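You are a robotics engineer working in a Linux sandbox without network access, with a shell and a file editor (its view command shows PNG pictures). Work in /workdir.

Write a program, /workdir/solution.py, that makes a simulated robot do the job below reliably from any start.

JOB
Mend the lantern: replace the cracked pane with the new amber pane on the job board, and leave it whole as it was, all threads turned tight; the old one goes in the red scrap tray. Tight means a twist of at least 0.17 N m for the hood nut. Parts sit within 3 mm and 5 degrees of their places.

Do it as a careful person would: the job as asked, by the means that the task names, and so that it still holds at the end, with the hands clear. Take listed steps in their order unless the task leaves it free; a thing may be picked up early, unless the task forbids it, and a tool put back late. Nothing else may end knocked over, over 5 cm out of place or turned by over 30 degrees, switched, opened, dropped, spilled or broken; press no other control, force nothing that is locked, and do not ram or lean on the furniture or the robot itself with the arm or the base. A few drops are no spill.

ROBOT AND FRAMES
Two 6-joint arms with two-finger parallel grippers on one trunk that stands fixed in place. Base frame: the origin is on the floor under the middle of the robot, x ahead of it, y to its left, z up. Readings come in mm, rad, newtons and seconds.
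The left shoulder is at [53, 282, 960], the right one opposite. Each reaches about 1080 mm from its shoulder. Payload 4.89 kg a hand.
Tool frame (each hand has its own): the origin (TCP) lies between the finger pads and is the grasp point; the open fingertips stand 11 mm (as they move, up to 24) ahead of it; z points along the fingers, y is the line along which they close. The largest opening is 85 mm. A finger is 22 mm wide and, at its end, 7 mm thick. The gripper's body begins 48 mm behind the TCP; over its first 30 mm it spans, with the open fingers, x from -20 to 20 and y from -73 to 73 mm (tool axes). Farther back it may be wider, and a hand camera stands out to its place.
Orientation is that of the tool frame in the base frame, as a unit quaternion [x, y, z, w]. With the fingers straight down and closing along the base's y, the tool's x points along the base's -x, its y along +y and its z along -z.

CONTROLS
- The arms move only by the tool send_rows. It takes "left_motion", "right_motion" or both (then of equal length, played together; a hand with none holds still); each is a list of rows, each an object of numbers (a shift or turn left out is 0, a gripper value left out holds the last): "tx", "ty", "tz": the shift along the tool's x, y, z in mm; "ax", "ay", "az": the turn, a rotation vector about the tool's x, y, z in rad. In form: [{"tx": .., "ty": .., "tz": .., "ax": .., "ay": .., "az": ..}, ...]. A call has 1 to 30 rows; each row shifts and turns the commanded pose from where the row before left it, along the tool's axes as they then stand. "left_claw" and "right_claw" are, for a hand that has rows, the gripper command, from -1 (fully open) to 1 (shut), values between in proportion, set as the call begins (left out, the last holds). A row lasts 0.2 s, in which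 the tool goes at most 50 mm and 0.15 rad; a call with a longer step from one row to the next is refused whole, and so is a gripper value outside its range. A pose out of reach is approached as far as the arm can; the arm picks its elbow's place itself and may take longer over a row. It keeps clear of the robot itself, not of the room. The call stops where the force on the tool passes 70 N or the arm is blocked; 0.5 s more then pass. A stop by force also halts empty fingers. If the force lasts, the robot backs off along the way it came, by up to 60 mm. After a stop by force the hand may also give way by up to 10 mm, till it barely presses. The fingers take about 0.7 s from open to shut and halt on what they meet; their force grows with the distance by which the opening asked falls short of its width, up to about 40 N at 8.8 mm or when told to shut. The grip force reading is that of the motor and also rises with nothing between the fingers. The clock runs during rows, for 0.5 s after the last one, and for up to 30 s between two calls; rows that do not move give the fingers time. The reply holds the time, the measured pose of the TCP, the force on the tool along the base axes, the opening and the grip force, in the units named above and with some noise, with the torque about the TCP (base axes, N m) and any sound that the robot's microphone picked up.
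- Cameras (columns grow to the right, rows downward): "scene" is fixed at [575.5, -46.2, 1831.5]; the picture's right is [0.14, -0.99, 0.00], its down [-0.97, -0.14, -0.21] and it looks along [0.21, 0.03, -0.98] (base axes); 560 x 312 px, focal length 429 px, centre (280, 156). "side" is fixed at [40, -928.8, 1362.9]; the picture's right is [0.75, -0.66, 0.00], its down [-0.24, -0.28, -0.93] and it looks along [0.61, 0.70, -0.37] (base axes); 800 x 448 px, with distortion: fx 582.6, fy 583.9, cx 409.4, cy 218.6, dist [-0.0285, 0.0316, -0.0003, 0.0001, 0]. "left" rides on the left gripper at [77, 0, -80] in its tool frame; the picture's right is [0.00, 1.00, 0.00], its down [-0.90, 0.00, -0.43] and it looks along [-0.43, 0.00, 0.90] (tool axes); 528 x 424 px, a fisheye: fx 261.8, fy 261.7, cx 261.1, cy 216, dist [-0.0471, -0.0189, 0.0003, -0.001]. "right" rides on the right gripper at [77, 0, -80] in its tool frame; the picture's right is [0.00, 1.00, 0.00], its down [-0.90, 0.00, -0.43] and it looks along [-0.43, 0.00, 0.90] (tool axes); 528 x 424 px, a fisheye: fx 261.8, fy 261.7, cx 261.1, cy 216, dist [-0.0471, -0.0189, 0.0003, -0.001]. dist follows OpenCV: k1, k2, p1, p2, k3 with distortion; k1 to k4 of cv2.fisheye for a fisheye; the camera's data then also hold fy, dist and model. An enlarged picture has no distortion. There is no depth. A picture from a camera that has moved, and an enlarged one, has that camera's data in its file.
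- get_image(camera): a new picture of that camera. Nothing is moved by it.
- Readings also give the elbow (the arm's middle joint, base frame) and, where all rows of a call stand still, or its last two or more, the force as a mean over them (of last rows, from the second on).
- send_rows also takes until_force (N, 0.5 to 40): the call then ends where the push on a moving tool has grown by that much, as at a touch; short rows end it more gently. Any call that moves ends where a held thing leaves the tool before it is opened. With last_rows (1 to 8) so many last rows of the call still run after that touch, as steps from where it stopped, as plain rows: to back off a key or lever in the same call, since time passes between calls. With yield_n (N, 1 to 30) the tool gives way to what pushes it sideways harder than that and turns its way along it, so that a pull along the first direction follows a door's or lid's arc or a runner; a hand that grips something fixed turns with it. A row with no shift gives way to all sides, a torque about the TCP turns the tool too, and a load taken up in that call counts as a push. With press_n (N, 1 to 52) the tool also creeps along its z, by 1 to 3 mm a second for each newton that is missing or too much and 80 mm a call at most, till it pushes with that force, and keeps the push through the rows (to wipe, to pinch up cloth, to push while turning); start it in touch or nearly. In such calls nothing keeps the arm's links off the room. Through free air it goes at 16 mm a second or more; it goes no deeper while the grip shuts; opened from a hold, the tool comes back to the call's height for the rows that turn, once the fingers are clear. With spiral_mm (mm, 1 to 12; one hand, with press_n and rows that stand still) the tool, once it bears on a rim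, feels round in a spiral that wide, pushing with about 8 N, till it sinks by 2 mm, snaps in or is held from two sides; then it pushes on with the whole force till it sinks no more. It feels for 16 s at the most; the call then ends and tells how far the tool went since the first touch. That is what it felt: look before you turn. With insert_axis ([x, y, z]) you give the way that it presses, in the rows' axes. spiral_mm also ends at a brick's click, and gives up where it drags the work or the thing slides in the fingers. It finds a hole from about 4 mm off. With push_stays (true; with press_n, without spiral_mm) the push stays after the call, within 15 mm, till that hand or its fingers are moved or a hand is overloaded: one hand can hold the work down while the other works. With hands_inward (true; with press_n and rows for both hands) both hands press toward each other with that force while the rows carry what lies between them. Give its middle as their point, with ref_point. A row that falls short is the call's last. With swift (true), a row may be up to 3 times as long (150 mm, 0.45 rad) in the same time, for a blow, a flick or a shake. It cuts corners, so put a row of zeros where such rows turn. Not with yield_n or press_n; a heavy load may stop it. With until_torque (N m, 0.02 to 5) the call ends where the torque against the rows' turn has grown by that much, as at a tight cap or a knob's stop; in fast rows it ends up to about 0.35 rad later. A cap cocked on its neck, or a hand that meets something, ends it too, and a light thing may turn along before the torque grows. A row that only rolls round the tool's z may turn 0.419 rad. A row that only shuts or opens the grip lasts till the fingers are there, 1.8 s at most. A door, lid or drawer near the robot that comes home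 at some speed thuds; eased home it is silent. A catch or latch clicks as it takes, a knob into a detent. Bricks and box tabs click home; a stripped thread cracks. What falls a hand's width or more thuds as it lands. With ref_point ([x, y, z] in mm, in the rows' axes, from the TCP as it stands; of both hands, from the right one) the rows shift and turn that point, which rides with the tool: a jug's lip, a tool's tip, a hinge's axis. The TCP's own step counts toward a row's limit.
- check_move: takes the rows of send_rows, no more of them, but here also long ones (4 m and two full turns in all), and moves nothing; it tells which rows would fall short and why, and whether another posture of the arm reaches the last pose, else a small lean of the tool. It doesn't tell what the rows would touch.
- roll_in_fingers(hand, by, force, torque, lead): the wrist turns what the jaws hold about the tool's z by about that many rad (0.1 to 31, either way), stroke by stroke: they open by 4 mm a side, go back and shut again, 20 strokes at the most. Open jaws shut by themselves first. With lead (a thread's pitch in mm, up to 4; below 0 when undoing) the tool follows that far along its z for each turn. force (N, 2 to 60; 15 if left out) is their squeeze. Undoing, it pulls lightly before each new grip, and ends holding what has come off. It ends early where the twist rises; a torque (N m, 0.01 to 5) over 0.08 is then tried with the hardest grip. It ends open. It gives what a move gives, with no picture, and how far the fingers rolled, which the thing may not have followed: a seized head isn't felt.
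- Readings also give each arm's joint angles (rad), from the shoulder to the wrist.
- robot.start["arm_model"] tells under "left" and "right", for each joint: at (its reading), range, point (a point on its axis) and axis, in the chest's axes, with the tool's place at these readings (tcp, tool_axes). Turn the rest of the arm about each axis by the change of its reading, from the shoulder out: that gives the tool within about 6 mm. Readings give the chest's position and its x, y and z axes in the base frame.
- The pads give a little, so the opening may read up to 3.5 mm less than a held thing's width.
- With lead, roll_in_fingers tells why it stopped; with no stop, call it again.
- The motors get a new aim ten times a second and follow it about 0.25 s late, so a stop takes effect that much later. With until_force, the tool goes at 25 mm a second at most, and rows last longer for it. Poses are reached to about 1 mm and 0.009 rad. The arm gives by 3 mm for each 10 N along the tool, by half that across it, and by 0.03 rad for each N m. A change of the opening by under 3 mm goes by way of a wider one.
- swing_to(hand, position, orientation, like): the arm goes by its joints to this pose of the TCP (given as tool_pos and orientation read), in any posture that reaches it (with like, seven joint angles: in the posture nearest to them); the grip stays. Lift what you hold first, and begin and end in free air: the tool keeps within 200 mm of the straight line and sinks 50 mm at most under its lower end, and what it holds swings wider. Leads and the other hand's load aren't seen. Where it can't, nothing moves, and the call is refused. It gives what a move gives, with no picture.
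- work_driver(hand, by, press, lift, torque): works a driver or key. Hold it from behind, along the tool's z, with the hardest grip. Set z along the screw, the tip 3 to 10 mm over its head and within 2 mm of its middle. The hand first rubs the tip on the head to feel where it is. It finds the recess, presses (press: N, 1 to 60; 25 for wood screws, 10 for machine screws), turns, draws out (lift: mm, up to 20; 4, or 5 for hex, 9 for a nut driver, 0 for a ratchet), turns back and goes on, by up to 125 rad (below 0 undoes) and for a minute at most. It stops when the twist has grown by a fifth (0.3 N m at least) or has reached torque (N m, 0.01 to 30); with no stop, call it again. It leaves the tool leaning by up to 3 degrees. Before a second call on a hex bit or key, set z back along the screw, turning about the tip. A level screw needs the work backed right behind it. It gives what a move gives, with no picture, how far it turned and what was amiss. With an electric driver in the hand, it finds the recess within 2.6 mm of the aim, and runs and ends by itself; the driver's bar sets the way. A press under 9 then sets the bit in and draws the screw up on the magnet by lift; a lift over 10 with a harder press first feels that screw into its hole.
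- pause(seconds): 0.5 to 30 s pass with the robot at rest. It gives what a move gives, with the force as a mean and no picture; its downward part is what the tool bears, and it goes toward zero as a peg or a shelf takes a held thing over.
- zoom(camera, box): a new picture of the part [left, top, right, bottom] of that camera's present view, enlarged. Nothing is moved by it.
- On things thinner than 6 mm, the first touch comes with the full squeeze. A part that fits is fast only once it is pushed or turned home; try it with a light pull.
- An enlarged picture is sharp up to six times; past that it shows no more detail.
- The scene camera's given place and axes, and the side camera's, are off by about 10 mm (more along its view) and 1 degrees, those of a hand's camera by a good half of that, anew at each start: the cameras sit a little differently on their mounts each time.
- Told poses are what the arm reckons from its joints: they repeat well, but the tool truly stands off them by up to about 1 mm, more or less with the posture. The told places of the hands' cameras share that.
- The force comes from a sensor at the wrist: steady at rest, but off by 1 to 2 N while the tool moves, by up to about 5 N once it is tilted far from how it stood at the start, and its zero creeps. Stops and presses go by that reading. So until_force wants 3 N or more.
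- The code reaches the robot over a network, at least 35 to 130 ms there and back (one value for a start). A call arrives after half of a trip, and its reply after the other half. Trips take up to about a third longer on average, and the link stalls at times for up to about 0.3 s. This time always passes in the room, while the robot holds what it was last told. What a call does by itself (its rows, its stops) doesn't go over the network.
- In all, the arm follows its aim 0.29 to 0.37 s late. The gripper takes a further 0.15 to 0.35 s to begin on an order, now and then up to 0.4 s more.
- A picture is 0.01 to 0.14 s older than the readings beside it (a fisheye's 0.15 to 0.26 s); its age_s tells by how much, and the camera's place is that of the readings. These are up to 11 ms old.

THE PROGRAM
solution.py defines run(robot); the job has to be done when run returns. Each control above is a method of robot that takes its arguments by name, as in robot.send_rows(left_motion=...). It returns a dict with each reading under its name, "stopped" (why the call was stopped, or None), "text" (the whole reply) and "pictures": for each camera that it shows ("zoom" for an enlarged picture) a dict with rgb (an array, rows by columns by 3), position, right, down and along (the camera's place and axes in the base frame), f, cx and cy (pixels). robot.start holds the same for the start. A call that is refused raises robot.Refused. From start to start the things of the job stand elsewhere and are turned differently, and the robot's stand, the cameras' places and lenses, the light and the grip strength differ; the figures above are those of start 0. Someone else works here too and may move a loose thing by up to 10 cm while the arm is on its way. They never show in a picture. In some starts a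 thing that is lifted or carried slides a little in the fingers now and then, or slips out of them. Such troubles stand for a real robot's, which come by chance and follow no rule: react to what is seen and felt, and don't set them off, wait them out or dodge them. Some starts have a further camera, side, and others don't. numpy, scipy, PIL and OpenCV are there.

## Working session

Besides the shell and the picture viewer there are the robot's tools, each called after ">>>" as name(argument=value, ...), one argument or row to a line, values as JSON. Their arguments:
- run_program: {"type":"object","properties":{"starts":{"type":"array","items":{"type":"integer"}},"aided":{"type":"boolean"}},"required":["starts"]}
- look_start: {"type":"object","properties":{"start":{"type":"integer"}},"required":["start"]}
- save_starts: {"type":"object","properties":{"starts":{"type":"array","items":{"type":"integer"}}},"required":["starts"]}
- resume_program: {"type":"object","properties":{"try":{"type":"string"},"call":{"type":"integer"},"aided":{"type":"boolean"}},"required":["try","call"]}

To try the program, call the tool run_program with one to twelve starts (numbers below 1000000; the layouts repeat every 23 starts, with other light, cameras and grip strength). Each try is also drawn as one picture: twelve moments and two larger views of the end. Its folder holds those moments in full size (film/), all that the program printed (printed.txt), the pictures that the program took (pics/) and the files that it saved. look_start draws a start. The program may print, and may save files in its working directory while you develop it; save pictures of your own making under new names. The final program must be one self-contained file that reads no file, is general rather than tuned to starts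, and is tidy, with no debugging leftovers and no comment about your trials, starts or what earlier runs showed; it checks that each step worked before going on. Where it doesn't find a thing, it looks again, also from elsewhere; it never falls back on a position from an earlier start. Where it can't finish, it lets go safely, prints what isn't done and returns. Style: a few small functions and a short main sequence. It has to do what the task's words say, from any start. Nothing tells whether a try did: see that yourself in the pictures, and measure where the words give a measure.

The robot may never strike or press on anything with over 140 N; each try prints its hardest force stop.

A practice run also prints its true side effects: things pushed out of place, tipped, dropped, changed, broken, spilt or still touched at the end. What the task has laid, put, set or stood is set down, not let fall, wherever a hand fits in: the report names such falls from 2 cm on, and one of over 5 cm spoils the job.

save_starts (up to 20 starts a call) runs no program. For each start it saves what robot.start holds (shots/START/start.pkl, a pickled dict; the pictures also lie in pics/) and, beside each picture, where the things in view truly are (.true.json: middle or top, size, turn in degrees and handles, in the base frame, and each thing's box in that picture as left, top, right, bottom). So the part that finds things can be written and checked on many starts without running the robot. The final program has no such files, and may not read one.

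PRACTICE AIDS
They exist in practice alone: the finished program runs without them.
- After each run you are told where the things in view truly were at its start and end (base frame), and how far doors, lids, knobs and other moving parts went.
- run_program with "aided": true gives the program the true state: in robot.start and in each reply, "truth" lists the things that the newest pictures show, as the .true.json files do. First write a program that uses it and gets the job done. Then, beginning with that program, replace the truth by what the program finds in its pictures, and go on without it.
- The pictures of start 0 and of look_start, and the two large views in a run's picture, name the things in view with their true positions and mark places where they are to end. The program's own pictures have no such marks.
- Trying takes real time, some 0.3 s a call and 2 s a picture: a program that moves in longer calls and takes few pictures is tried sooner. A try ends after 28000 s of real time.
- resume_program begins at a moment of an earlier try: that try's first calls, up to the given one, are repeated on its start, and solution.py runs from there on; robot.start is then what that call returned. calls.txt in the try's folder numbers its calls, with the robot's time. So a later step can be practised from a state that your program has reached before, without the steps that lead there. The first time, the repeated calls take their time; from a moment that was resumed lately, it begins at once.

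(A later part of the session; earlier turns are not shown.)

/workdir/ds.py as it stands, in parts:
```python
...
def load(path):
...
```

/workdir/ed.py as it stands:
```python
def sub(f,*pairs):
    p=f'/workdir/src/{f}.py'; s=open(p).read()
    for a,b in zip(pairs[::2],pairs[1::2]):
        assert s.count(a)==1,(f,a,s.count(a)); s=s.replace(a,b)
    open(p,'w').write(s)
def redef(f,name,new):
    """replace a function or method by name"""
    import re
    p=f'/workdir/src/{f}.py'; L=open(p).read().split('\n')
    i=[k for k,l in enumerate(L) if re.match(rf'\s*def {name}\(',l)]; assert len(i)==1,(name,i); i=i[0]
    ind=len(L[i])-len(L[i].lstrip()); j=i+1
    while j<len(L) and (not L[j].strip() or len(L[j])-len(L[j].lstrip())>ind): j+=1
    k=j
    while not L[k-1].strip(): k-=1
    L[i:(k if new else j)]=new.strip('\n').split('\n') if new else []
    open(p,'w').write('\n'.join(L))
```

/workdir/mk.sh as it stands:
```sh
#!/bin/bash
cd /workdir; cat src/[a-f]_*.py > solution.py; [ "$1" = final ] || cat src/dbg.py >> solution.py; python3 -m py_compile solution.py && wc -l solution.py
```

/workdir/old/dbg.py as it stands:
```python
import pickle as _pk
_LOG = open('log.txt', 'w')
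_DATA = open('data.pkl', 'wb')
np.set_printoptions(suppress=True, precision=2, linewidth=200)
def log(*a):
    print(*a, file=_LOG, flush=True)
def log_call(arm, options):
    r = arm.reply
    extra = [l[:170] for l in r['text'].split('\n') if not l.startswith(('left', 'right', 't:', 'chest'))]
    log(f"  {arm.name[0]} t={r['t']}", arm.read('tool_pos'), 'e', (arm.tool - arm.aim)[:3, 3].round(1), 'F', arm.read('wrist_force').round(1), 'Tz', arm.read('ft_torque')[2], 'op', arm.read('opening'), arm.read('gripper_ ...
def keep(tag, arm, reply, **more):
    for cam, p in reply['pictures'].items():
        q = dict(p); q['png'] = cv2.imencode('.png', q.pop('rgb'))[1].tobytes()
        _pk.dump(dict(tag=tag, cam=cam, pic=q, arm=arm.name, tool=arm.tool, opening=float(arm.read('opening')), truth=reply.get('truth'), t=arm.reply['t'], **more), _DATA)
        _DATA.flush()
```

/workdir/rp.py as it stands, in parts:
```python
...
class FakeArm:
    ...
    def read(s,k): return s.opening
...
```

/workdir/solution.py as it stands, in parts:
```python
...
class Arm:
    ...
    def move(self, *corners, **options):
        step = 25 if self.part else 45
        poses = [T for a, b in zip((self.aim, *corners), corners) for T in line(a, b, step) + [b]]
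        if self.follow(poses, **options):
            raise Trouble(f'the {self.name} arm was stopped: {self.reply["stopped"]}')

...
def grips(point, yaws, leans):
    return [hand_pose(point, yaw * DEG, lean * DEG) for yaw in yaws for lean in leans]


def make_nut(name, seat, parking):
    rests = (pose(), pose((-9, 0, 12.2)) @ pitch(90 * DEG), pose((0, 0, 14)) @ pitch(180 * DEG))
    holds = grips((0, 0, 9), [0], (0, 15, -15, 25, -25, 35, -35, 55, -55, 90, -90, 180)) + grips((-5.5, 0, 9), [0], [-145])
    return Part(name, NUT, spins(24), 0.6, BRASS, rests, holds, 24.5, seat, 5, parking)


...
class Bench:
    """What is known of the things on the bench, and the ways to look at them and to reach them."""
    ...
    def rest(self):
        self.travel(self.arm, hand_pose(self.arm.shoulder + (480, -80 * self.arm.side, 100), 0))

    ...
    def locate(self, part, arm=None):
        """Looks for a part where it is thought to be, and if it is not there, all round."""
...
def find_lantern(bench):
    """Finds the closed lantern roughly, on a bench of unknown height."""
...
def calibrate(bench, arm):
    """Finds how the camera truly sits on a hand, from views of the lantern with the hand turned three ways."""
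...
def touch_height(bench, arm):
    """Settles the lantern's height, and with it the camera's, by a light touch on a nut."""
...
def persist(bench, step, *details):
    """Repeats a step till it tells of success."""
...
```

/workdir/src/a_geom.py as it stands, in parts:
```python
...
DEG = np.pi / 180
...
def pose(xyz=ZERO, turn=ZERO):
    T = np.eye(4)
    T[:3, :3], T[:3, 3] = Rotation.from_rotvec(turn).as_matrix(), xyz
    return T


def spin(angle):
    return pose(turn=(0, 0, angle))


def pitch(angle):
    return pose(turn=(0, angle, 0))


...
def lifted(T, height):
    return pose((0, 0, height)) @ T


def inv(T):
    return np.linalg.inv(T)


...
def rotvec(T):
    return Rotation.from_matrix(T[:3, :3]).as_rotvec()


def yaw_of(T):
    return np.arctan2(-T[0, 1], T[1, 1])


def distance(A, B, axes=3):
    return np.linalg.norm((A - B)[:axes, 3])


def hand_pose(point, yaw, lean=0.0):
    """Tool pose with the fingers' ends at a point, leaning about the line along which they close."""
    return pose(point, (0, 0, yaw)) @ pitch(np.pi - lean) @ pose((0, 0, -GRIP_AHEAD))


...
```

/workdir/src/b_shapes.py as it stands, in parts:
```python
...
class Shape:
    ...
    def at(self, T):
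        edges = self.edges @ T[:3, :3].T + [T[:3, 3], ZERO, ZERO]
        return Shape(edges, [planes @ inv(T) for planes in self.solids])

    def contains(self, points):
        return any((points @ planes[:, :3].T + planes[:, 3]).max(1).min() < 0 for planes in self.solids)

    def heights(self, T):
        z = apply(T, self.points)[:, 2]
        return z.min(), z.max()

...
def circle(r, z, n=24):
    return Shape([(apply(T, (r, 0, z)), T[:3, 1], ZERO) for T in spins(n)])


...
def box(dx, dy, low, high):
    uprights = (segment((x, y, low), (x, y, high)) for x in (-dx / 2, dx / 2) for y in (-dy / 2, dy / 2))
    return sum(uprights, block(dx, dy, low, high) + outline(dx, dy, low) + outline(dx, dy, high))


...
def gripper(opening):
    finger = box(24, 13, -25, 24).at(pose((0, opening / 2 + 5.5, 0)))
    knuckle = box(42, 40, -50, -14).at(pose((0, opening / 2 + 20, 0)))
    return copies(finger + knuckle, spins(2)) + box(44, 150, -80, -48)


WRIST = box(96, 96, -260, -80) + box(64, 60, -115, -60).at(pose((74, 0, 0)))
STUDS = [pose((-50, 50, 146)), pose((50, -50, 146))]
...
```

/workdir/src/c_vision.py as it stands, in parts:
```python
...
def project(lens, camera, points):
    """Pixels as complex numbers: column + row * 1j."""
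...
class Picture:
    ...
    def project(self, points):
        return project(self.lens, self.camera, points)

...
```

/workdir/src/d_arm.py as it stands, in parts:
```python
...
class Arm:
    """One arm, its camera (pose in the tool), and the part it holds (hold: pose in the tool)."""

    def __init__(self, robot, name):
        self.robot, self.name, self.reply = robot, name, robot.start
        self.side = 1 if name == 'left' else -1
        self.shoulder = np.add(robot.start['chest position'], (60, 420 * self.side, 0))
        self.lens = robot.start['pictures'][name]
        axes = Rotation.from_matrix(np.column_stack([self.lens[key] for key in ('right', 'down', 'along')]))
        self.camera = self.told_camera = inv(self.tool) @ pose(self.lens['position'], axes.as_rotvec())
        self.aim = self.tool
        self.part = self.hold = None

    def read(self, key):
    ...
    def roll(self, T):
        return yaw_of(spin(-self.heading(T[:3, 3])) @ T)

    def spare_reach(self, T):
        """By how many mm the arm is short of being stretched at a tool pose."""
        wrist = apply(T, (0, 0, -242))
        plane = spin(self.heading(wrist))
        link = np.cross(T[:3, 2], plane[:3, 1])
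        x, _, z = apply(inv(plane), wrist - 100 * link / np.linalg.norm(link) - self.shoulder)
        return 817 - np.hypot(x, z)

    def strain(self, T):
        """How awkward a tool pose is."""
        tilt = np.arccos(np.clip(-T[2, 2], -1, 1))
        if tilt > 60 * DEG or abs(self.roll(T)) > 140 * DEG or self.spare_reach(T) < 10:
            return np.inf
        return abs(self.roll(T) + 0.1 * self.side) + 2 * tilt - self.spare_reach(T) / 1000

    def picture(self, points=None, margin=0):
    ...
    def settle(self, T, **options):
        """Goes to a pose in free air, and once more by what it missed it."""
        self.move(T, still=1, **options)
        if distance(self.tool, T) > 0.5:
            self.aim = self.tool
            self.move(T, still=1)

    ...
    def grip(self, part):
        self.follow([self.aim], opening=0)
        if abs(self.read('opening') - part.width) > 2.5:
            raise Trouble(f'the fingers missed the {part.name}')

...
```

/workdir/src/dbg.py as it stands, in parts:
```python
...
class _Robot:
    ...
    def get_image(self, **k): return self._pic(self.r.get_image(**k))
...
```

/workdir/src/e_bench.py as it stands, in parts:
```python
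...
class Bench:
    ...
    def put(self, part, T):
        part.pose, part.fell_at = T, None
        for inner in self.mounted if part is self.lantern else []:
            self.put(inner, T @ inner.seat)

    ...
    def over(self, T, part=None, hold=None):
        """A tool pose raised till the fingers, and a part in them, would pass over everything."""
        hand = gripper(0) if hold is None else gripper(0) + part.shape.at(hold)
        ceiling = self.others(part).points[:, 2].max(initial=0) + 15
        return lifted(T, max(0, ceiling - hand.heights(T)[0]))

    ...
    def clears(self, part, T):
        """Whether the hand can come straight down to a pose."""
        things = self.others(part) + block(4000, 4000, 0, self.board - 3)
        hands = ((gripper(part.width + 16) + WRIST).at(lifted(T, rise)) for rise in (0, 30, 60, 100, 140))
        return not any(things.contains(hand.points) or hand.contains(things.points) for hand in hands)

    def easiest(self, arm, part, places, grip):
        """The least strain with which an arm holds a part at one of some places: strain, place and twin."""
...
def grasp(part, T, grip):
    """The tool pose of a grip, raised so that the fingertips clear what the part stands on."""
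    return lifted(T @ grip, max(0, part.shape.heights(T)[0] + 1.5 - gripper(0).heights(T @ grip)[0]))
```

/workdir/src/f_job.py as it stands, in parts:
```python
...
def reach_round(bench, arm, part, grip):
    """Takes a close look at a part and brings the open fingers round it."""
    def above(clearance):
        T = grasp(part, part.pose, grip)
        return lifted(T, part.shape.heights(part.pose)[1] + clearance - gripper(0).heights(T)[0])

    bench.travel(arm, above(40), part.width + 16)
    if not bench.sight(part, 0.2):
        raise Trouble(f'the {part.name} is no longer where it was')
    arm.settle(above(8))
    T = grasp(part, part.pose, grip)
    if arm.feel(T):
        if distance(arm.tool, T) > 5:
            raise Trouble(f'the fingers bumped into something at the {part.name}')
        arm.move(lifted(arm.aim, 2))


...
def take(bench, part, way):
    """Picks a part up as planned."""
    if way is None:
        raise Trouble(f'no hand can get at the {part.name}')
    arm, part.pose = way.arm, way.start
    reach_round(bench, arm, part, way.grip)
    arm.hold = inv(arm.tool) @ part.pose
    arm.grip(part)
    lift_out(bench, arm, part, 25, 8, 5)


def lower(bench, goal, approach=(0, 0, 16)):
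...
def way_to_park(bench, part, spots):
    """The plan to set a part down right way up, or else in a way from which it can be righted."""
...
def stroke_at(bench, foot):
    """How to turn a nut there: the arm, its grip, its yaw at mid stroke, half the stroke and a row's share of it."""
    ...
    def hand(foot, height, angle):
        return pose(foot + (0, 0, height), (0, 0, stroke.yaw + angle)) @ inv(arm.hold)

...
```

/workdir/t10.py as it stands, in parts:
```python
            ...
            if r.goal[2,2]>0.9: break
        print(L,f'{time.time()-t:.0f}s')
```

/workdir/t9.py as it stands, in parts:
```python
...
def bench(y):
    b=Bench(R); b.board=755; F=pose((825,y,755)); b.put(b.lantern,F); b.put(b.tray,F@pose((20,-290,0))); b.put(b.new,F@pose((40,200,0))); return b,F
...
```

```bash
cd /workdir && ./mk.sh final && cat > t30.py <<'E'
for _f in ('a_geom','b_shapes','c_vision'): exec(open(f'/workdir/src/{_f}.py').read())
import pickle
ims=[]
for z,tool in pickle.load(open('runs/029_start0/hand.pkl','rb')):
    cam=pose(z['position']); cam[:3,:3]=np.column_stack([z[k] for k in ('right','down','along')])
    im=np.clip(z['rgb'][...,::-1]*1.8,0,255).astype(np.uint8).copy()
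    for p in project(z,cam,(gripper(40)+WRIST).at(tool).points): cv2.circle(im,(int(p.real),int(p.imag)),1,(0,255,0),-1)
    ims.append(im)
h=min(i.shape[0] for i in ims)
cv2.imwrite('v/a.png',np.hstack([i[:h] for i in ims]))
E
python3 t30.py
```

```text
1122 solution.py
```

View /workdir/v/a.png

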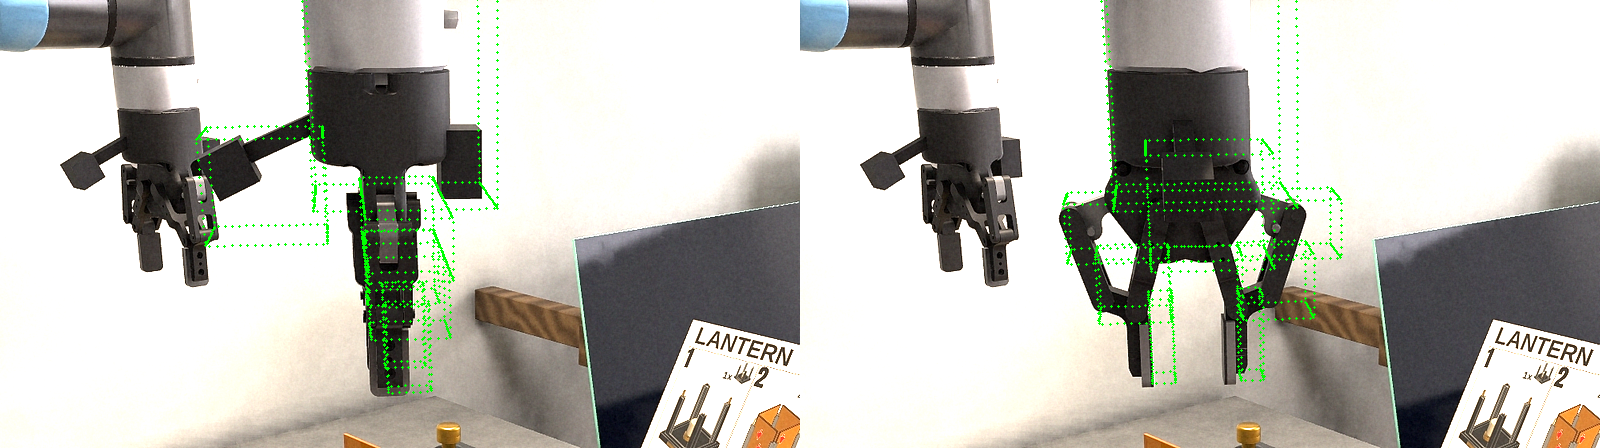

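```bash
cd /workdir && cat > e24.py <<'E'
from ed import *
sub('b_shapes',
"WRIST = box(96, 96, -260, -80) + box(64, 60, -115, -60).at(pose((74, 0, 0)))",
"WRIST = box(92, 92, -260, -80) + box(68, 50, -120, -62).at(pose((76, 0, 0))) + box(28, 40, -124, -74).at(pose((-50, 0, 0)))")
sub('d_arm',
'''    """One arm, its camera (pose in the tool), and the part it holds (hold: pose in the tool)."""
''','''    """One arm, its camera and the part it holds (camera, hold: poses in the tool), and the grips that have failed."""
''',
"""        self.part = self.hold = None
""","""        self.part, self.hold, self.failed = None, None, []
""",
"""        return abs(self.roll(T) + 0.1 * self.side) + 2 * tilt - self.spare_reach(T) / 1000
""","""        failures = sum(distance(T, F) < 15 and np.linalg.norm(rotvec(inv(F) @ T)) < 20 * DEG for F in self.failed)
        return abs(self.roll(T) + 0.1 * self.side) + 2 * tilt - self.spare_reach(T) / 1000 + max(0, failures - 1)
""")
sub('e_bench',"for rise in (0, 30, 60, 100, 140))","for rise in range(0, 160, 20))")
sub('f_job',"    arm.settle(above(8))\n","    arm.settle(above(8), until_force=8)\n",
"""    arm, part.pose = way.arm, way.start
    reach_round(bench, arm, part, way.grip)
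    arm.hold = inv(arm.tool) @ part.pose
    arm.grip(part)
""","""    arm, part.pose = way.arm, way.start
    arm.failed.append(way.start @ way.grip)
    reach_round(bench, arm, part, way.grip)
    arm.hold = inv(arm.tool) @ part.pose
    arm.grip(part)
    arm.failed.pop()
""")
E
python3 e24.py; ls; ls shots | head -30 | tr '\n' ' '; grep -l "plan(" t*.py
```

```text
__pycache__
ds.py
e1.py
e10.py
e11.py
e12.py
e13.py
e14.py
e15.py
e16.py
e17.py
e18.py
e19.py
e2.py
e20.py
e21.py
e22.py
e23.py
e24.py
e3.py
e4.py
e5.py
e6.py
e7.py
e8.py
e9.py
ed.py
lg.sh
lib.py
mk.sh
mont.py
old
pics
pv.py
rp.py
runs
shots
solution.py
src
st.py
start0
summ.py
t1.py
t10.py
t11.py
t12.py
t13.py
t14.py
t15.py
t16.py
t17.py
t18.py
t19.py
t2.py
t20.py
t21.py
t22.py
t23.py
t24.py
t3.py
t30.py
t4.py
t5.py
t6.py
t7.py
t8.py
t9.py
u1.py
u2.py
u3.py
u4.py
u5.py
u6.py
v
vt.py
0 1 10 11 12 13 14 15 16 17 18 19 2 20 21 22 23 24 25 26 27 28 29 3 30 31 32 33 34 35 t18.py
t9.py
```

```bash
cd /workdir && cat t18.py; nproc
```

```text
from t9 import *
b,F=bench(0)
for p in (*b.nuts,b.hood,b.keeper): b.mounted.remove(p); b.put(p,F@pose((*p.parking[:2],0)))
slant=30*DEG
for fx in (-75,-72,-69,-66,-62):
    feet=[b.tray.pose@T@pose((fx,0,5)) for T in spins(4)[1::2]]
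    way=b.plan(b.old,b.old.pose,[f@pitch(slant) for f in feet]); foot=way.goal@pitch(-slant); aim=way.goal@way.grip
    m=1e9
    for angle in np.linspace(slant + 9 * DEG, 86 * DEG, 20):
        edge = apply(pitch(angle), (0, 0, 115))
        point = edge + apply(pitch(slant), (-21, 0, 21.5 - min(28, (edge[2] - 8) / np.cos(slant))))
        T=pose(apply(foot, point), rotvec(aim))
    P=apply(inv(b.tray.pose)@T,gripper(40).points)
    low=P[P[:,2]<31]; print(fx,'max |y| of hand below rim',abs(low[:,1]).max().round(1),'lowest z',P[:,2].min().round(1),'lowest z over wall',P[abs(P[:,1])>78][:,2].min().round(1), show(T))
2
```

```bash
cd /workdir && cat t9.py | head -50
```

```text
from vt import *
for _f in ('d_arm','e_bench','f_job'): exec(open(f'/workdir/src/{_f}.py').read())
class R: start=pickle.load(open('shots/0/start.pkl','rb'))
def rep(b,p,goals,lab=''):
    t=time.time(); r=b.plan(p,p.pose,goals)
    print('  ',lab,p.name,r and (r[0].name,*[(round(yaw_of(T@r[1])/DEG),round(np.arccos(min(1,-(T@r[1])[2,2]))/DEG)) for T in (r.start,r.goal)],apply(r[1],(0,0,18)).round(0)),f'{time.time()-t:.1f}s'); return r
def bench(y):
    b=Bench(R); b.board=755; F=pose((825,y,755)); b.put(b.lantern,F); b.put(b.tray,F@pose((20,-290,0))); b.put(b.new,F@pose((40,200,0))); return b,F
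if __name__=='__main__':
  for y in (-50,0,50,100):
    print(y); b,F=bench(y)
    for n in b.nuts:
        s=stroke_at(b,n.pose[:3,3]); print('  ',s.arm.name,s.yaw/DEG,s.half/DEG); b.mounted.remove(n); b.put(n,F@pose((*n.parking[:2],0)))
    for p in (b.hood,b.keeper):
        r=rep(b,p,[F@pose((*p.parking[:2],0))@T for T in spins(4)]); b.mounted.remove(p); b.put(p,r.goal)
    r=rep(b,b.old,[b.tray.pose@T@pose((-75,0,5))@pitch(30*DEG) for T in spins(4)[1::2]]); print(show(r.goal)); b.mounted.remove(b.old); b.put(b.old,r.goal@pitch(60*DEG))
    for p in (b.new,b.keeper,b.hood):
        rep(b,p,[F@p.seat]); b.mounted.append(p); b.put(p,F@p.seat)
    for n in b.nuts:
        s=stroke_at(b,(F@n.seat)[:3,3]); e=b.easiest(s.arm,n,[n.pose],s.grip); print('  ',e[0],yaw_of(e[2])/DEG)
    continue
    n=b.nuts[0]; spot=F@pose((-140,10,0))
    for at in ((-140,10),(-82,0),(-90,80),(0,85),(20,-90),(100,100)):
      for k,rest in enumerate(n.rests):
        b.put(n,F@pose((*at,0),(0,0,0.5))@rest)
        choices=[]
        for g in n.rests: choices.append([G for T in spins(4) for G in [spot@T@g] if not choices or b.plan(n,G,choices[-1])])
        for j,goals in enumerate(choices):
            if b.plan(n,n.pose,goals): rep(b,n,goals,f'{at} {k}->{j} {[len(c) for c in choices]}'); break
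        else: print('  ',at,k,'none')
      if y: break
```

```bash
cd /workdir && python3 t9.py 2>&1 | grep -v "^\[" | head -60; cat > t31.py <<'E'
from t9 import *
for y in (-50,100):
    b,F=bench(y); b.mounted.remove(b.old); b.put(b.old,b.tray.pose@pose((0,0,6))@pitch(90*DEG))
    for n in b.nuts:
        b.put(b.lantern,F)
        b.mounted.remove(n); spots=[F@pose((*n.parking[:2],0))]
        s=stroke_at(b,(F@n.seat)[:3,3])
        for gap in (14,18,24,32,45):
            row=[]; t=time.time()
            r=65+gap
            for at in ((-r,-50),(-r,0),(-r,50),(-40,-r),(0,-r),(40,-r),(-40,r),(10,r)):
                b.put(n,F@pose((*at,0)))
                e=b.easiest(s.arm,n,[n.pose],s.grip)
                if e[2] is not None: row.append(f'D{yaw_of(n.pose@e[2]@s.grip)/DEG:5.0f}')
                else:
                    w=way_to_park(b,n,spots)
                    row.append('none  ' if w is None else f'P{np.arccos(min(1,-(w.start@w.grip)[2,2]))/DEG:3.0f}{"r" if abs(w.goal[2,2]-1)>.1 else " "} ')
            print(y,n.name,gap,' | '.join(row),f'{time.time()-t:.0f}s',flush=True)
        b.mounted.append(n)
E
timeout 550 python3 t31.py
```

```text
-50
   right 21.133526135459697 150.0
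   right 21.22936452897456 65.0
    hood ('left', (0, 10), (0, 10), array([ 0.,  0., 43.])) 0.8s
    keeper ('left', (0, 0), (0, 0), array([ -0., -50.,   8.])) 0.7s
    cracked pane ('right', (90, 0), (0, 30), array([ 0.,  0., 90.])) 0.5s
    new pane ('left', (-90, 0), (-90, 0), array([ 0.,  0., 90.])) 0.3s
    keeper ('left', (0, 0), (0, 0), array([ 0., 50.,  8.])) 0.7s
    hood ('left', (0, 10), (0, 10), array([ 0.,  0., 43.])) 0.7s
   0.30709554197783423 -0.0
   0.13350732890461142 15.000000000000002
0
   left -17.78168743937109 150.0
   right 24.403398649221522 65.0
    hood ('left', (0, 10), (0, 10), array([ 0.,  0., 43.])) 0.7s
    keeper ('left', (0, 0), (0, 0), array([ -0., -50.,   8.])) 0.7s
    cracked pane ('right', (90, 0), (0, 30), array([ 0.,  0., 90.])) 0.5s
    new pane ('left', (-90, 0), (-90, 0), array([ 0.,  0., 90.])) 0.3s
    keeper ('left', (0, 0), (0, 0), array([ 0., 50.,  8.])) 0.7s
    hood ('left', (0, 10), (0, 10), array([ 0.,  0., 43.])) 0.6s
   0.2891101476619633 -0.0
   0.21830550434937668 15.000000000000002
50
   left -14.26328299507124 150.0
   right 27.45618177226508 59.99999999999999
    hood ('left', (0, 10), (0, 10), array([ 0.,  0., 43.])) 0.7s
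    keeper ('left', (0, 0), (0, 0), array([ -0., -50.,   8.])) 0.7s
    cracked pane ('right', (90, 0), (0, 30), array([ 0.,  0., 90.])) 0.5s
    new pane ('left', (-90, 0), (-90, 0), array([ 0.,  0., 90.])) 0.3s
    keeper ('left', (0, 0), (0, 0), array([ 0., 50.,  8.])) 0.7s
    hood ('left', (0, 10), (0, 10), array([ 0.,  0., 43.])) 0.5s
   0.19838618971492705 -0.0
   0.42095367288581564 29.999999999999996
100
   left -10.59129728682959 150.0
   left -24.403398649221522 65.0
    hood ('left', (0, 10), (0, 10), array([ 0.,  0., 43.])) 0.6s
    keeper ('left', (0, 0), (0, 0), array([ -0., -50.,   8.])) 0.6s
    cracked pane ('right', (90, 10), (0, 31), array([ 0.,  0., 90.])) 0.5s
    new pane ('left', (-90, 0), (-90, 0), array([ 0.,  0., 90.])) 0.3s
    keeper ('left', (0, 0), (0, 0), array([ 0., 50.,  8.])) 0.6s
    hood ('left', (0, 10), (0, 10), array([ 0.,  0., 43.])) 0.5s
   0.1066719839437007 -0.0
   0.24083433001034044 -30.00000000000003
-50 near nut 14 P 35   | P 35   | P 35   | none   | none   | none   | P 35   | none   12s
-50 near nut 18 P 35   | P 35   | P 35   | none   | none   | none   | P 35   | none   13s
-50 near nut 24 P 25   | P 25   | P 25   | P 25   | P 25   | P 25   | P 25   | none   6s
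-50 near nut 32 P 25   | P 25   | P 25   | P 25   | P 25   | P 25   | P 25   | P 55   4s
-50 near nut 45 P 15   | P 15   | P 15   | P 15   | P 15   | P 15   | P 15   | P 55   4s
-50 far nut 14 P 35   | P 35   | P 35   | none   | none   | none   | P 35   | none   13s
-50 far nut 18 P 35   | P 35   | P 35   | none   | none   | none   | P 35   | none   13s
-50 far nut 24 P 25   | P 25   | P 25   | P 25   | P 25   | P 25   | P 25   | none   6s
-50 far nut 32 P 25   | P 25   | P 25   | P 25   | P 25   | P 25   | P 25   | P 55   4s
-50 far nut 45 D   -0 | D   -0 | D   -0 | D   90 | D   90 | D   90 | P 15   | P 55   1s
100 near nut 14 P 35   | P 35   | P 35   | none   | none   | none   | P 35   | none   14s
100 near nut 18 P 35   | P 35   | P 35   | none   | none   | none   | P 35   | none   15s
100 near nut 24 P 25   | P 25   | P 25   | P 25   | P 25   | P 25   | P 25   | none   7s
100 near nut 32 P 25   | P 25   | P 25   | P 25   | P 25   | P 25   | P 25   | none   7s
100 near nut 45 P 15   | P 15   | P 15   | P 15   | P 15   | P 15   | P 15   | none   8s
100 far nut 14 P 35   | P 35   | P 35   | none   | none   | none   | P 35   | none   15s
100 far nut 18 P 35   | P 35   | P 35   | none   | none   | none   | P 35   | none   15s
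100 far nut 24 P 25   | P 25   | P 25   | P 25   | P 25   | P 25   | P 25   | none   7s
100 far nut 32 P 25   | P 25   | P 25   | P 25   | P 25   | P 25   | P 25   | none   7s
100 far nut 45 D   -0 | D   -0 | D   -0 | P 15   | P 15   | P 15   | D  -90 | none   5s
```

```bash
cd /workdir && cat > t32.py <<'E'
from t9 import *
b,F=bench(0); b.mounted.remove(b.old); b.put(b.old,b.tray.pose@pose((0,0,6))@pitch(90*DEG))
n=b.nuts[1]; b.mounted.remove(n); b.put(n,F@pose((0,-83,0)))
for arm in b.arms:
  for lean in (25,30,35,45,55,-25,-35,-45,-55):
    g=hand_pose((0,0,9),0,lean*DEG); out=[]
    for yaw in (75,90,105,-75,-90,-105):
        P=n.pose@spin(yaw*DEG); T=P@g; tool=grasp(n,P,g); why=''
        if arm.strain(T)==np.inf: why='strain'
        elif arm.spare_reach(b.over(tool,n,inv(g)))<=10: why='over'
        else:
            for p in b.things:
                if p is n: continue
                S=p.shape.at(p.pose)
                for rise in range(0,160,20):
                    h=(gripper(40.5)+WRIST).at(lifted(tool,rise))
                    if S.contains(h.points) or h.contains(S.points): why+=p.name[:5]+','; break
            if (gripper(40.5)+WRIST).heights(tool)[0]<752: why+='board'
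        out.append(f'{why or "OK":18}')
    print(arm.name,lean,*out)
E
python3 t32.py
```

```text
left 25 strain             strain             strain             lante,keepe,hood,near , lante,keepe,hood,  over              
left 30 strain             strain             strain             lante,keepe,hood,near , lante,keepe,hood,near , over              
left 35 strain             strain             strain             lante,keepe,hood,near , lante,keepe,hood,near , lante,keepe,hood, 
left 45 strain             strain             strain             lante,keepe,hood,near ,board lante,keepe,hood,near ,board lante,keepe,hood,board
left 55 strain             strain             strain             lante,keepe,hood,near ,board lante,keepe,hood,near ,board lante,keepe,hood,board
left -25 over               lante,keepe,hood,  lante,keepe,hood,  strain             strain             strain            
left -35 lante,keepe,hood,  lante,keepe,hood,near , lante,keepe,hood,near , strain             strain             strain            
left -45 lante,keepe,hood,  lante,keepe,hood,near , lante,keepe,hood,near , strain             strain             strain            
left -55 lante,keepe,hood,  lante,keepe,hood,near , lante,keepe,hood,near , strain             strain             strain            
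right 25 lante,hood,        hood,              lante,hood,        lante,keepe,hood,near , over               over              
right 30 lante,scrap,       OK                 lante,scrap,       lante,keepe,hood,near , over               strain            
right 35 lante,scrap,       scrap,             lante,scrap,       lante,keepe,hood,near , over               strain            
right 45 scrap,hood,board   scrap,board        scrap,hood,board   lante,keepe,hood,near ,board strain             strain            
right 55 scrap,hood,board   scrap,crack,board  scrap,crack,hood,board over               strain             strain            
right -25 over               over               lante,keepe,hood,  lante,keepe,hood,  lante,keepe,hood,  lante,keepe,hood, 
right -35 strain             over               lante,keepe,hood,near , lante,keepe,hood,  keepe,hood,        lante,keepe,hood, 
right -45 strain             strain             lante,keepe,hood,near , hood,              hood,              hood,             
right -55 strain             strain             over               scrap,hood,        scrap,             scrap,hood,       
```

```bash
cd /workdir && python3 - <<'E'
from ed import *
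sub('e_bench',"""    holds = grips((0, 0, 9), [0], (0, 15, -15, 25, -25, 35, -35, 55, -55, 90, -90, 180)) + grips((-5.5, 0, 9), [0], [-145])
""","""    leans = (0, 15, -15, 25, -25, 30, 35, -35, 55, -55, 90, -90, 180)
    holds = grips((0, 0, 9), [0], leans) + grips((-5.5, 0, 9), [0], [-145])
""")
E
./mk.sh; cat >> solution.py <<'E'

def _run(robot):
    robot.start = dict(robot.start, pictures={n: robot.r.get_image(camera=n)['pictures'][n] for n in ('left', 'right')})
    bench = Bench(robot); near, far = bench.nuts
    bench.arm.move(lifted(bench.arm.aim, 220))
    bench.mounted = [bench.new, bench.keeper, bench.hood, near]
    find_lantern(bench); calibrate(bench, bench.arms[0])
    bench.nuts = [near]; touch_height(bench, bench.arms[0]); bench.nuts = [near, far]
    calibrate(bench, bench.arms[1])
    bench.locate(bench.tray)
    persist(bench, work_on, far, screw_on, is_on)
    bench.rest()
E
```

```text
1195 solution.py
```

>>> resume_program(
  try="026_start92",
  call=489,
)

```text
start 92: the program ran to its end; ended at 1464 s after 113 calls; force stops 0; side effects: none; picture: runs/030_start92/film.png
truly, at the start (base frame, mm): amber pane middle [865.0, 250.0, 812.0], turned -90.0 degrees; amber pane middle [825.0, 0.0, 828.0], turned 0.0 degrees; amber pane middle [825.0, 100.0, 828.0], turned 0.0 degrees; brass keeper middle [825.0, 50.0, 892.0], turned -90.0 degrees; lantern hood middle [825.0, 50.0, 923.0], turned -90.0 degrees; hood nut middle [775.0, 100.0, 908.0], turned -90.0 degrees; hood nut middle [875.0, 0.0, 908.0], turned -90.0 degrees; cracked pane middle [775.0, 50.0, 828.0], turned -90.0 degrees; red scrap tray top [845.0, -240.0, 759.0], turned -90.0 degrees
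truly, at the end (base frame, mm): amber pane middle [775.0, 47.0, 828.0], turned -89.0 degrees; amber pane middle [825.0, -2.0, 828.0], turned 1.0 degrees; brass keeper middle [826.0, 48.0, 892.0], turned -89.0 degrees; lantern hood middle [826.0, 48.0, 923.0], turned -89.0 degrees; hood nut middle [775.0, 98.0, 908.0], turned -61.0 degrees; hood nut middle [876.0, -1.0, 908.0], turned 172.0 degrees; cracked pane middle [847.0, -265.0, 761.0], turned -180.0 degrees; red scrap tray top [845.0, -241.0, 759.0], turned -90.0 degrees
twist 0.25
The far nut is tight at 0.25 N m.
t 1463.8 pics 24 cpu 28
```

```bash
cd /workdir && sed -n '/== screw_on far nut/,$p' runs/030_start92/log.txt | cut -c1-190 | head -60; ./mk.sh
```

```text
== screw_on far nut
    r t=1273.9 n=5 [796.0, -168.8, 996.9] F [-0.6, 0.2, 0.2] Tz 0.06 op 85.3 {'t_claw': -1.0} 
  (hunt #13 0.81 0.61 0.28 0.28
  (tint 0.96
  identify far nut True #14 0.92 0.92 0.91 0.85 [786.9 -42.2 755.7   0.    0.    0. ] -> [788.4 -39.6 755.7  -0.    0.   -0.2] 
  hunt far nut True #14 0.92 0.92 0.91 0.85
    r t=1279.8 n=9 [794.0, 51.1, 993.9] F [-0.7, -0.9, 0.4] Tz 0.06 op 85.3 {'t_claw': -1.0} 
  (hunt #14 0.92 0.92 0.91 0.85
  identify lantern True #15 0.68 0.68 0.68 0.68 [826.4  48.2 755.7  -0.1   0.    0.5] -> [826.   48.7 755.9   0.   -0.1   0.5] 
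  stroke right 27 60
    r t=1283.4 n=8 [740.5, -78.4, 996.2] F [-0.5, 0.4, -0.1] Tz 0.06 op 85.3 {'t_claw': -1.0} 
  spot far nut 16 [-115. -130.    0.]
  plan far nut ('right', (90, 25), (30, 25), array([711. , -81.3, 755.9,  -0. ,  -0. , -90. ]))
    r t=1288.7 n=16 [787.8, -44.4, 983.1] F [-0.7, -0.8, -0.1] Tz -0.02 op 40.8 {'t_claw': 0.05} 
    r t=1296.1 n=15 [786.6, -47.4, 828.3] F [-0.6, -0.7, 0.1] Tz 0.0 op 40.8 {'_force': 8.0} 
  sight far nut True #17 0.78 [789.  -39.7 755.7  -0.    0.  -30.3] 
    r t=1298.6 n=3 [786.0, -47.7, 796.0] F [-0.2, -0.7, 0.0] Tz 0.04 op 40.8 {'_force': 8.0} 
    r t=1299.9 n=3 [789.8, -47.5, 805.1] F [-0.9, -1.0, -0.5] Tz -0.04 op 40.8  
    r t=1301.6 n=5 [789.8, -47.4, 783.9] F [-0.4, -1.4, 0.1] Tz 0.01 op 40.8 {'_force': 4.0} 
    r t=1303.1 n=1 [789.8, -47.4, 784.1] F [-0.4, -0.9, 0.6] Tz 0.0 op 24.8 {'t_claw': 1.0} 
    r t=1305.0 n=6 [789.5, -47.7, 808.7] F [-0.4, -1.0, -1.4] Tz -0.01 op 24.8 {'_force': 8.0} 
    r t=1309.5 n=19 [706.6, -86.2, 994.0] F [0.1, -1.0, -0.7] Tz 0.07 op 24.8  
    r t=1318.3 n=19 [705.4, -85.3, 800.9] F [-0.9, -1.4, 0.1] Tz 0.07 op 24.8 {'_force': 8.0} 
    r t=1320.7 n=13 [704.9, -85.7, 784.4] F [-0.5, -1.3, 0.7] Tz 0.08 op 24.8 {'_force': 3.0} ['stopped in row 9 (right hand): the force on the tool changed by as much as was asked; the comm
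    r t=1322.2 n=2 [704.9, -85.7, 784.4] F [-0.6, -1.2, 0.2] Tz 0.07 op 40.5 {'t_claw': 0.05} 
    r t=1325.5 n=13 [681.4, -81.5, 1003.7] F [-0.1, 0.4, 0.0] Tz 0.06 op 85.3 {'t_claw': -1.0} 
  (hunt #17 0.78
  (tint 0.96
  identify far nut True #18 0.95 0.95 0.95 0.91 [711.  -81.3 755.9  -0.   -0.  -90. ] -> [710.8 -82.  755.7  -0.    0.  -90.6] 
    r t=1331.3 n=8 [794.9, 48.5, 1003.3] F [-0.6, 0.0, 0.8] Tz 0.03 op 85.3 {'t_claw': -1.0} 
  (hunt #18 0.95 0.95 0.95 0.91
  identify lantern True #19 0.66 0.66 0.66 0.66 [826.   48.7 755.9   0.   -0.1   0.5] -> [825.9  48.6 755.8   0.1  -0.    0.5] 
  stroke right 27 60
    r t=1335.6 n=8 [706.9, -84.6, 991.0] F [-0.8, -0.7, 0.5] Tz 0.03 op 40.5 {'t_claw': 0.05} 
    r t=1342.9 n=15 [707.4, -84.6, 836.1] F [-0.6, -0.6, 0.1] Tz 0.02 op 40.5 {'_force': 8.0} 
  sight far nut True #20 0.86 [711.7 -81.9 755.7   0.    0.   29.5] 
    r t=1345.4 n=3 [707.3, -84.7, 804.0] F [-0.9, -0.5, 0.5] Tz 0.04 op 40.5 {'_force': 8.0} 
    r t=1347.1 n=5 [707.8, -84.6, 783.5] F [-0.5, -0.6, 0.5] Tz 0.05 op 40.5 {'_force': 4.0} 
    r t=1348.4 n=1 [707.7, -84.6, 783.5] F [-0.8, -0.3, 0.7] Tz 0.04 op 24.8 {'t_claw': 1.0} 
    r t=1350.3 n=6 [707.6, -84.4, 808.2] F [-0.6, -0.5, -0.9] Tz 0.01 op 24.8 {'_force': 8.0} 
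    r t=1354.8 n=19 [872.9, -3.6, 992.3] F [-0.8, -0.5, -0.5] Tz 0.03 op 24.8  
    r t=1356.7 n=4 [872.5, -3.9, 974.8] F [-0.9, -0.5, -0.2] Tz 0.04 op 24.8 {'_force': 8.0} 
    r t=1358.8 n=7 [876.8, -6.1, 959.1] F [-0.5, -0.9, -0.2] Tz 0.01 op 24.8 {'swift': 1.0} 
  held far nut #21 0.91 0.90 0.22 [-0.6 -0.9  0.4  0.1  0.1 -0. ] 
  stud #22 0.82 0.80 0.25 [876.33  -0.46 901.83] [0.1 0.6 0. ]
    r t=1360.3 n=3 [876.1, -5.9, 939.4] F [-0.7, -0.7, -0.2] Tz 0.02 op 24.8  
    r t=1361.6 n=3 [875.7, -6.4, 939.9] F [-0.6, -0.6, -0.4] Tz 0.0 op 24.8  
    r t=1363.4 n=9 [875.7, -6.2, 933.8] F [-0.7, 0.1, 0.4] Tz -0.01 op 24.5 {'_force': 3.0} ['stopped in row 6 (right hand): the force on the tool changed by as much as was asked; the comman
    r t=1364.5 n=2 [875.7, -6.2, 933.7] F [-0.9, -0.2, 2.4] Tz 0.02 op 24.5  
    r t=1367.4 n=11 [871.8, 1.6, 933.6] F [-0.7, -4.0, 3.5] Tz 0.05 op 24.5 {'swift': 1.0} 
    r t=1368.7 n=3 [871.9, 1.6, 933.6] F [-3.5, -3.2, -1.6] Tz 0.05 op 24.5  
    r t=1369.6 n=1 [871.9, 1.7, 933.6] F [-3.6, -3.2, 3.7] Tz 0.04 op 24.5  
  pull False
    r t=1373.0 n=9 [875.0, -5.6, 933.0] F [-0.5, -0.5, -0.2] Tz 0.01 op 34.3 {'swift': 1.0, 't_claw': 0.2} 
    r t=1376.1 n=9 [872.2, 1.3, 932.6] F [-0.7, -4.2, 1.3] Tz 0.05 op 24.5 {'swift': 1.0, 'torque': 0.12, 't_claw': 1.0} 
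    r t=1379.4 n=9 [875.0, -5.7, 932.7] F [-0.4, -0.8, -0.5] Tz 0.02 op 34.3 {'swift': 1.0, 't_claw': 0.2} 
    r t=1382.3 n=9 [871.9, 1.0, 931.8] F [-0.6, -4.6, 1.2] Tz 0.06 op 24.5 {'swift': 1.0, 'torque': 0.12, 't_claw': 1.0} 
    r t=1385.2 n=9 [875.5, -6.3, 931.5] F [-1.1, -0.2, -0.5] Tz -0.01 op 34.3 {'swift': 1.0, 't_claw': 0.2} 
    r t=1388.1 n=9 [871.9, 1.5, 932.0] F [0.4, -3.3, 2.9] Tz 0.08 op 24.5 {'swift': 1.0, 'torque': 0.12, 't_claw': 1.0} 
    r t=1391.5 n=9 [875.2, -5.8, 931.6] F [-0.7, -0.2, -0.3] Tz 0.0 op 34.3 {'swift': 1.0, 't_claw': 0.2} 
1195 solution.py
```

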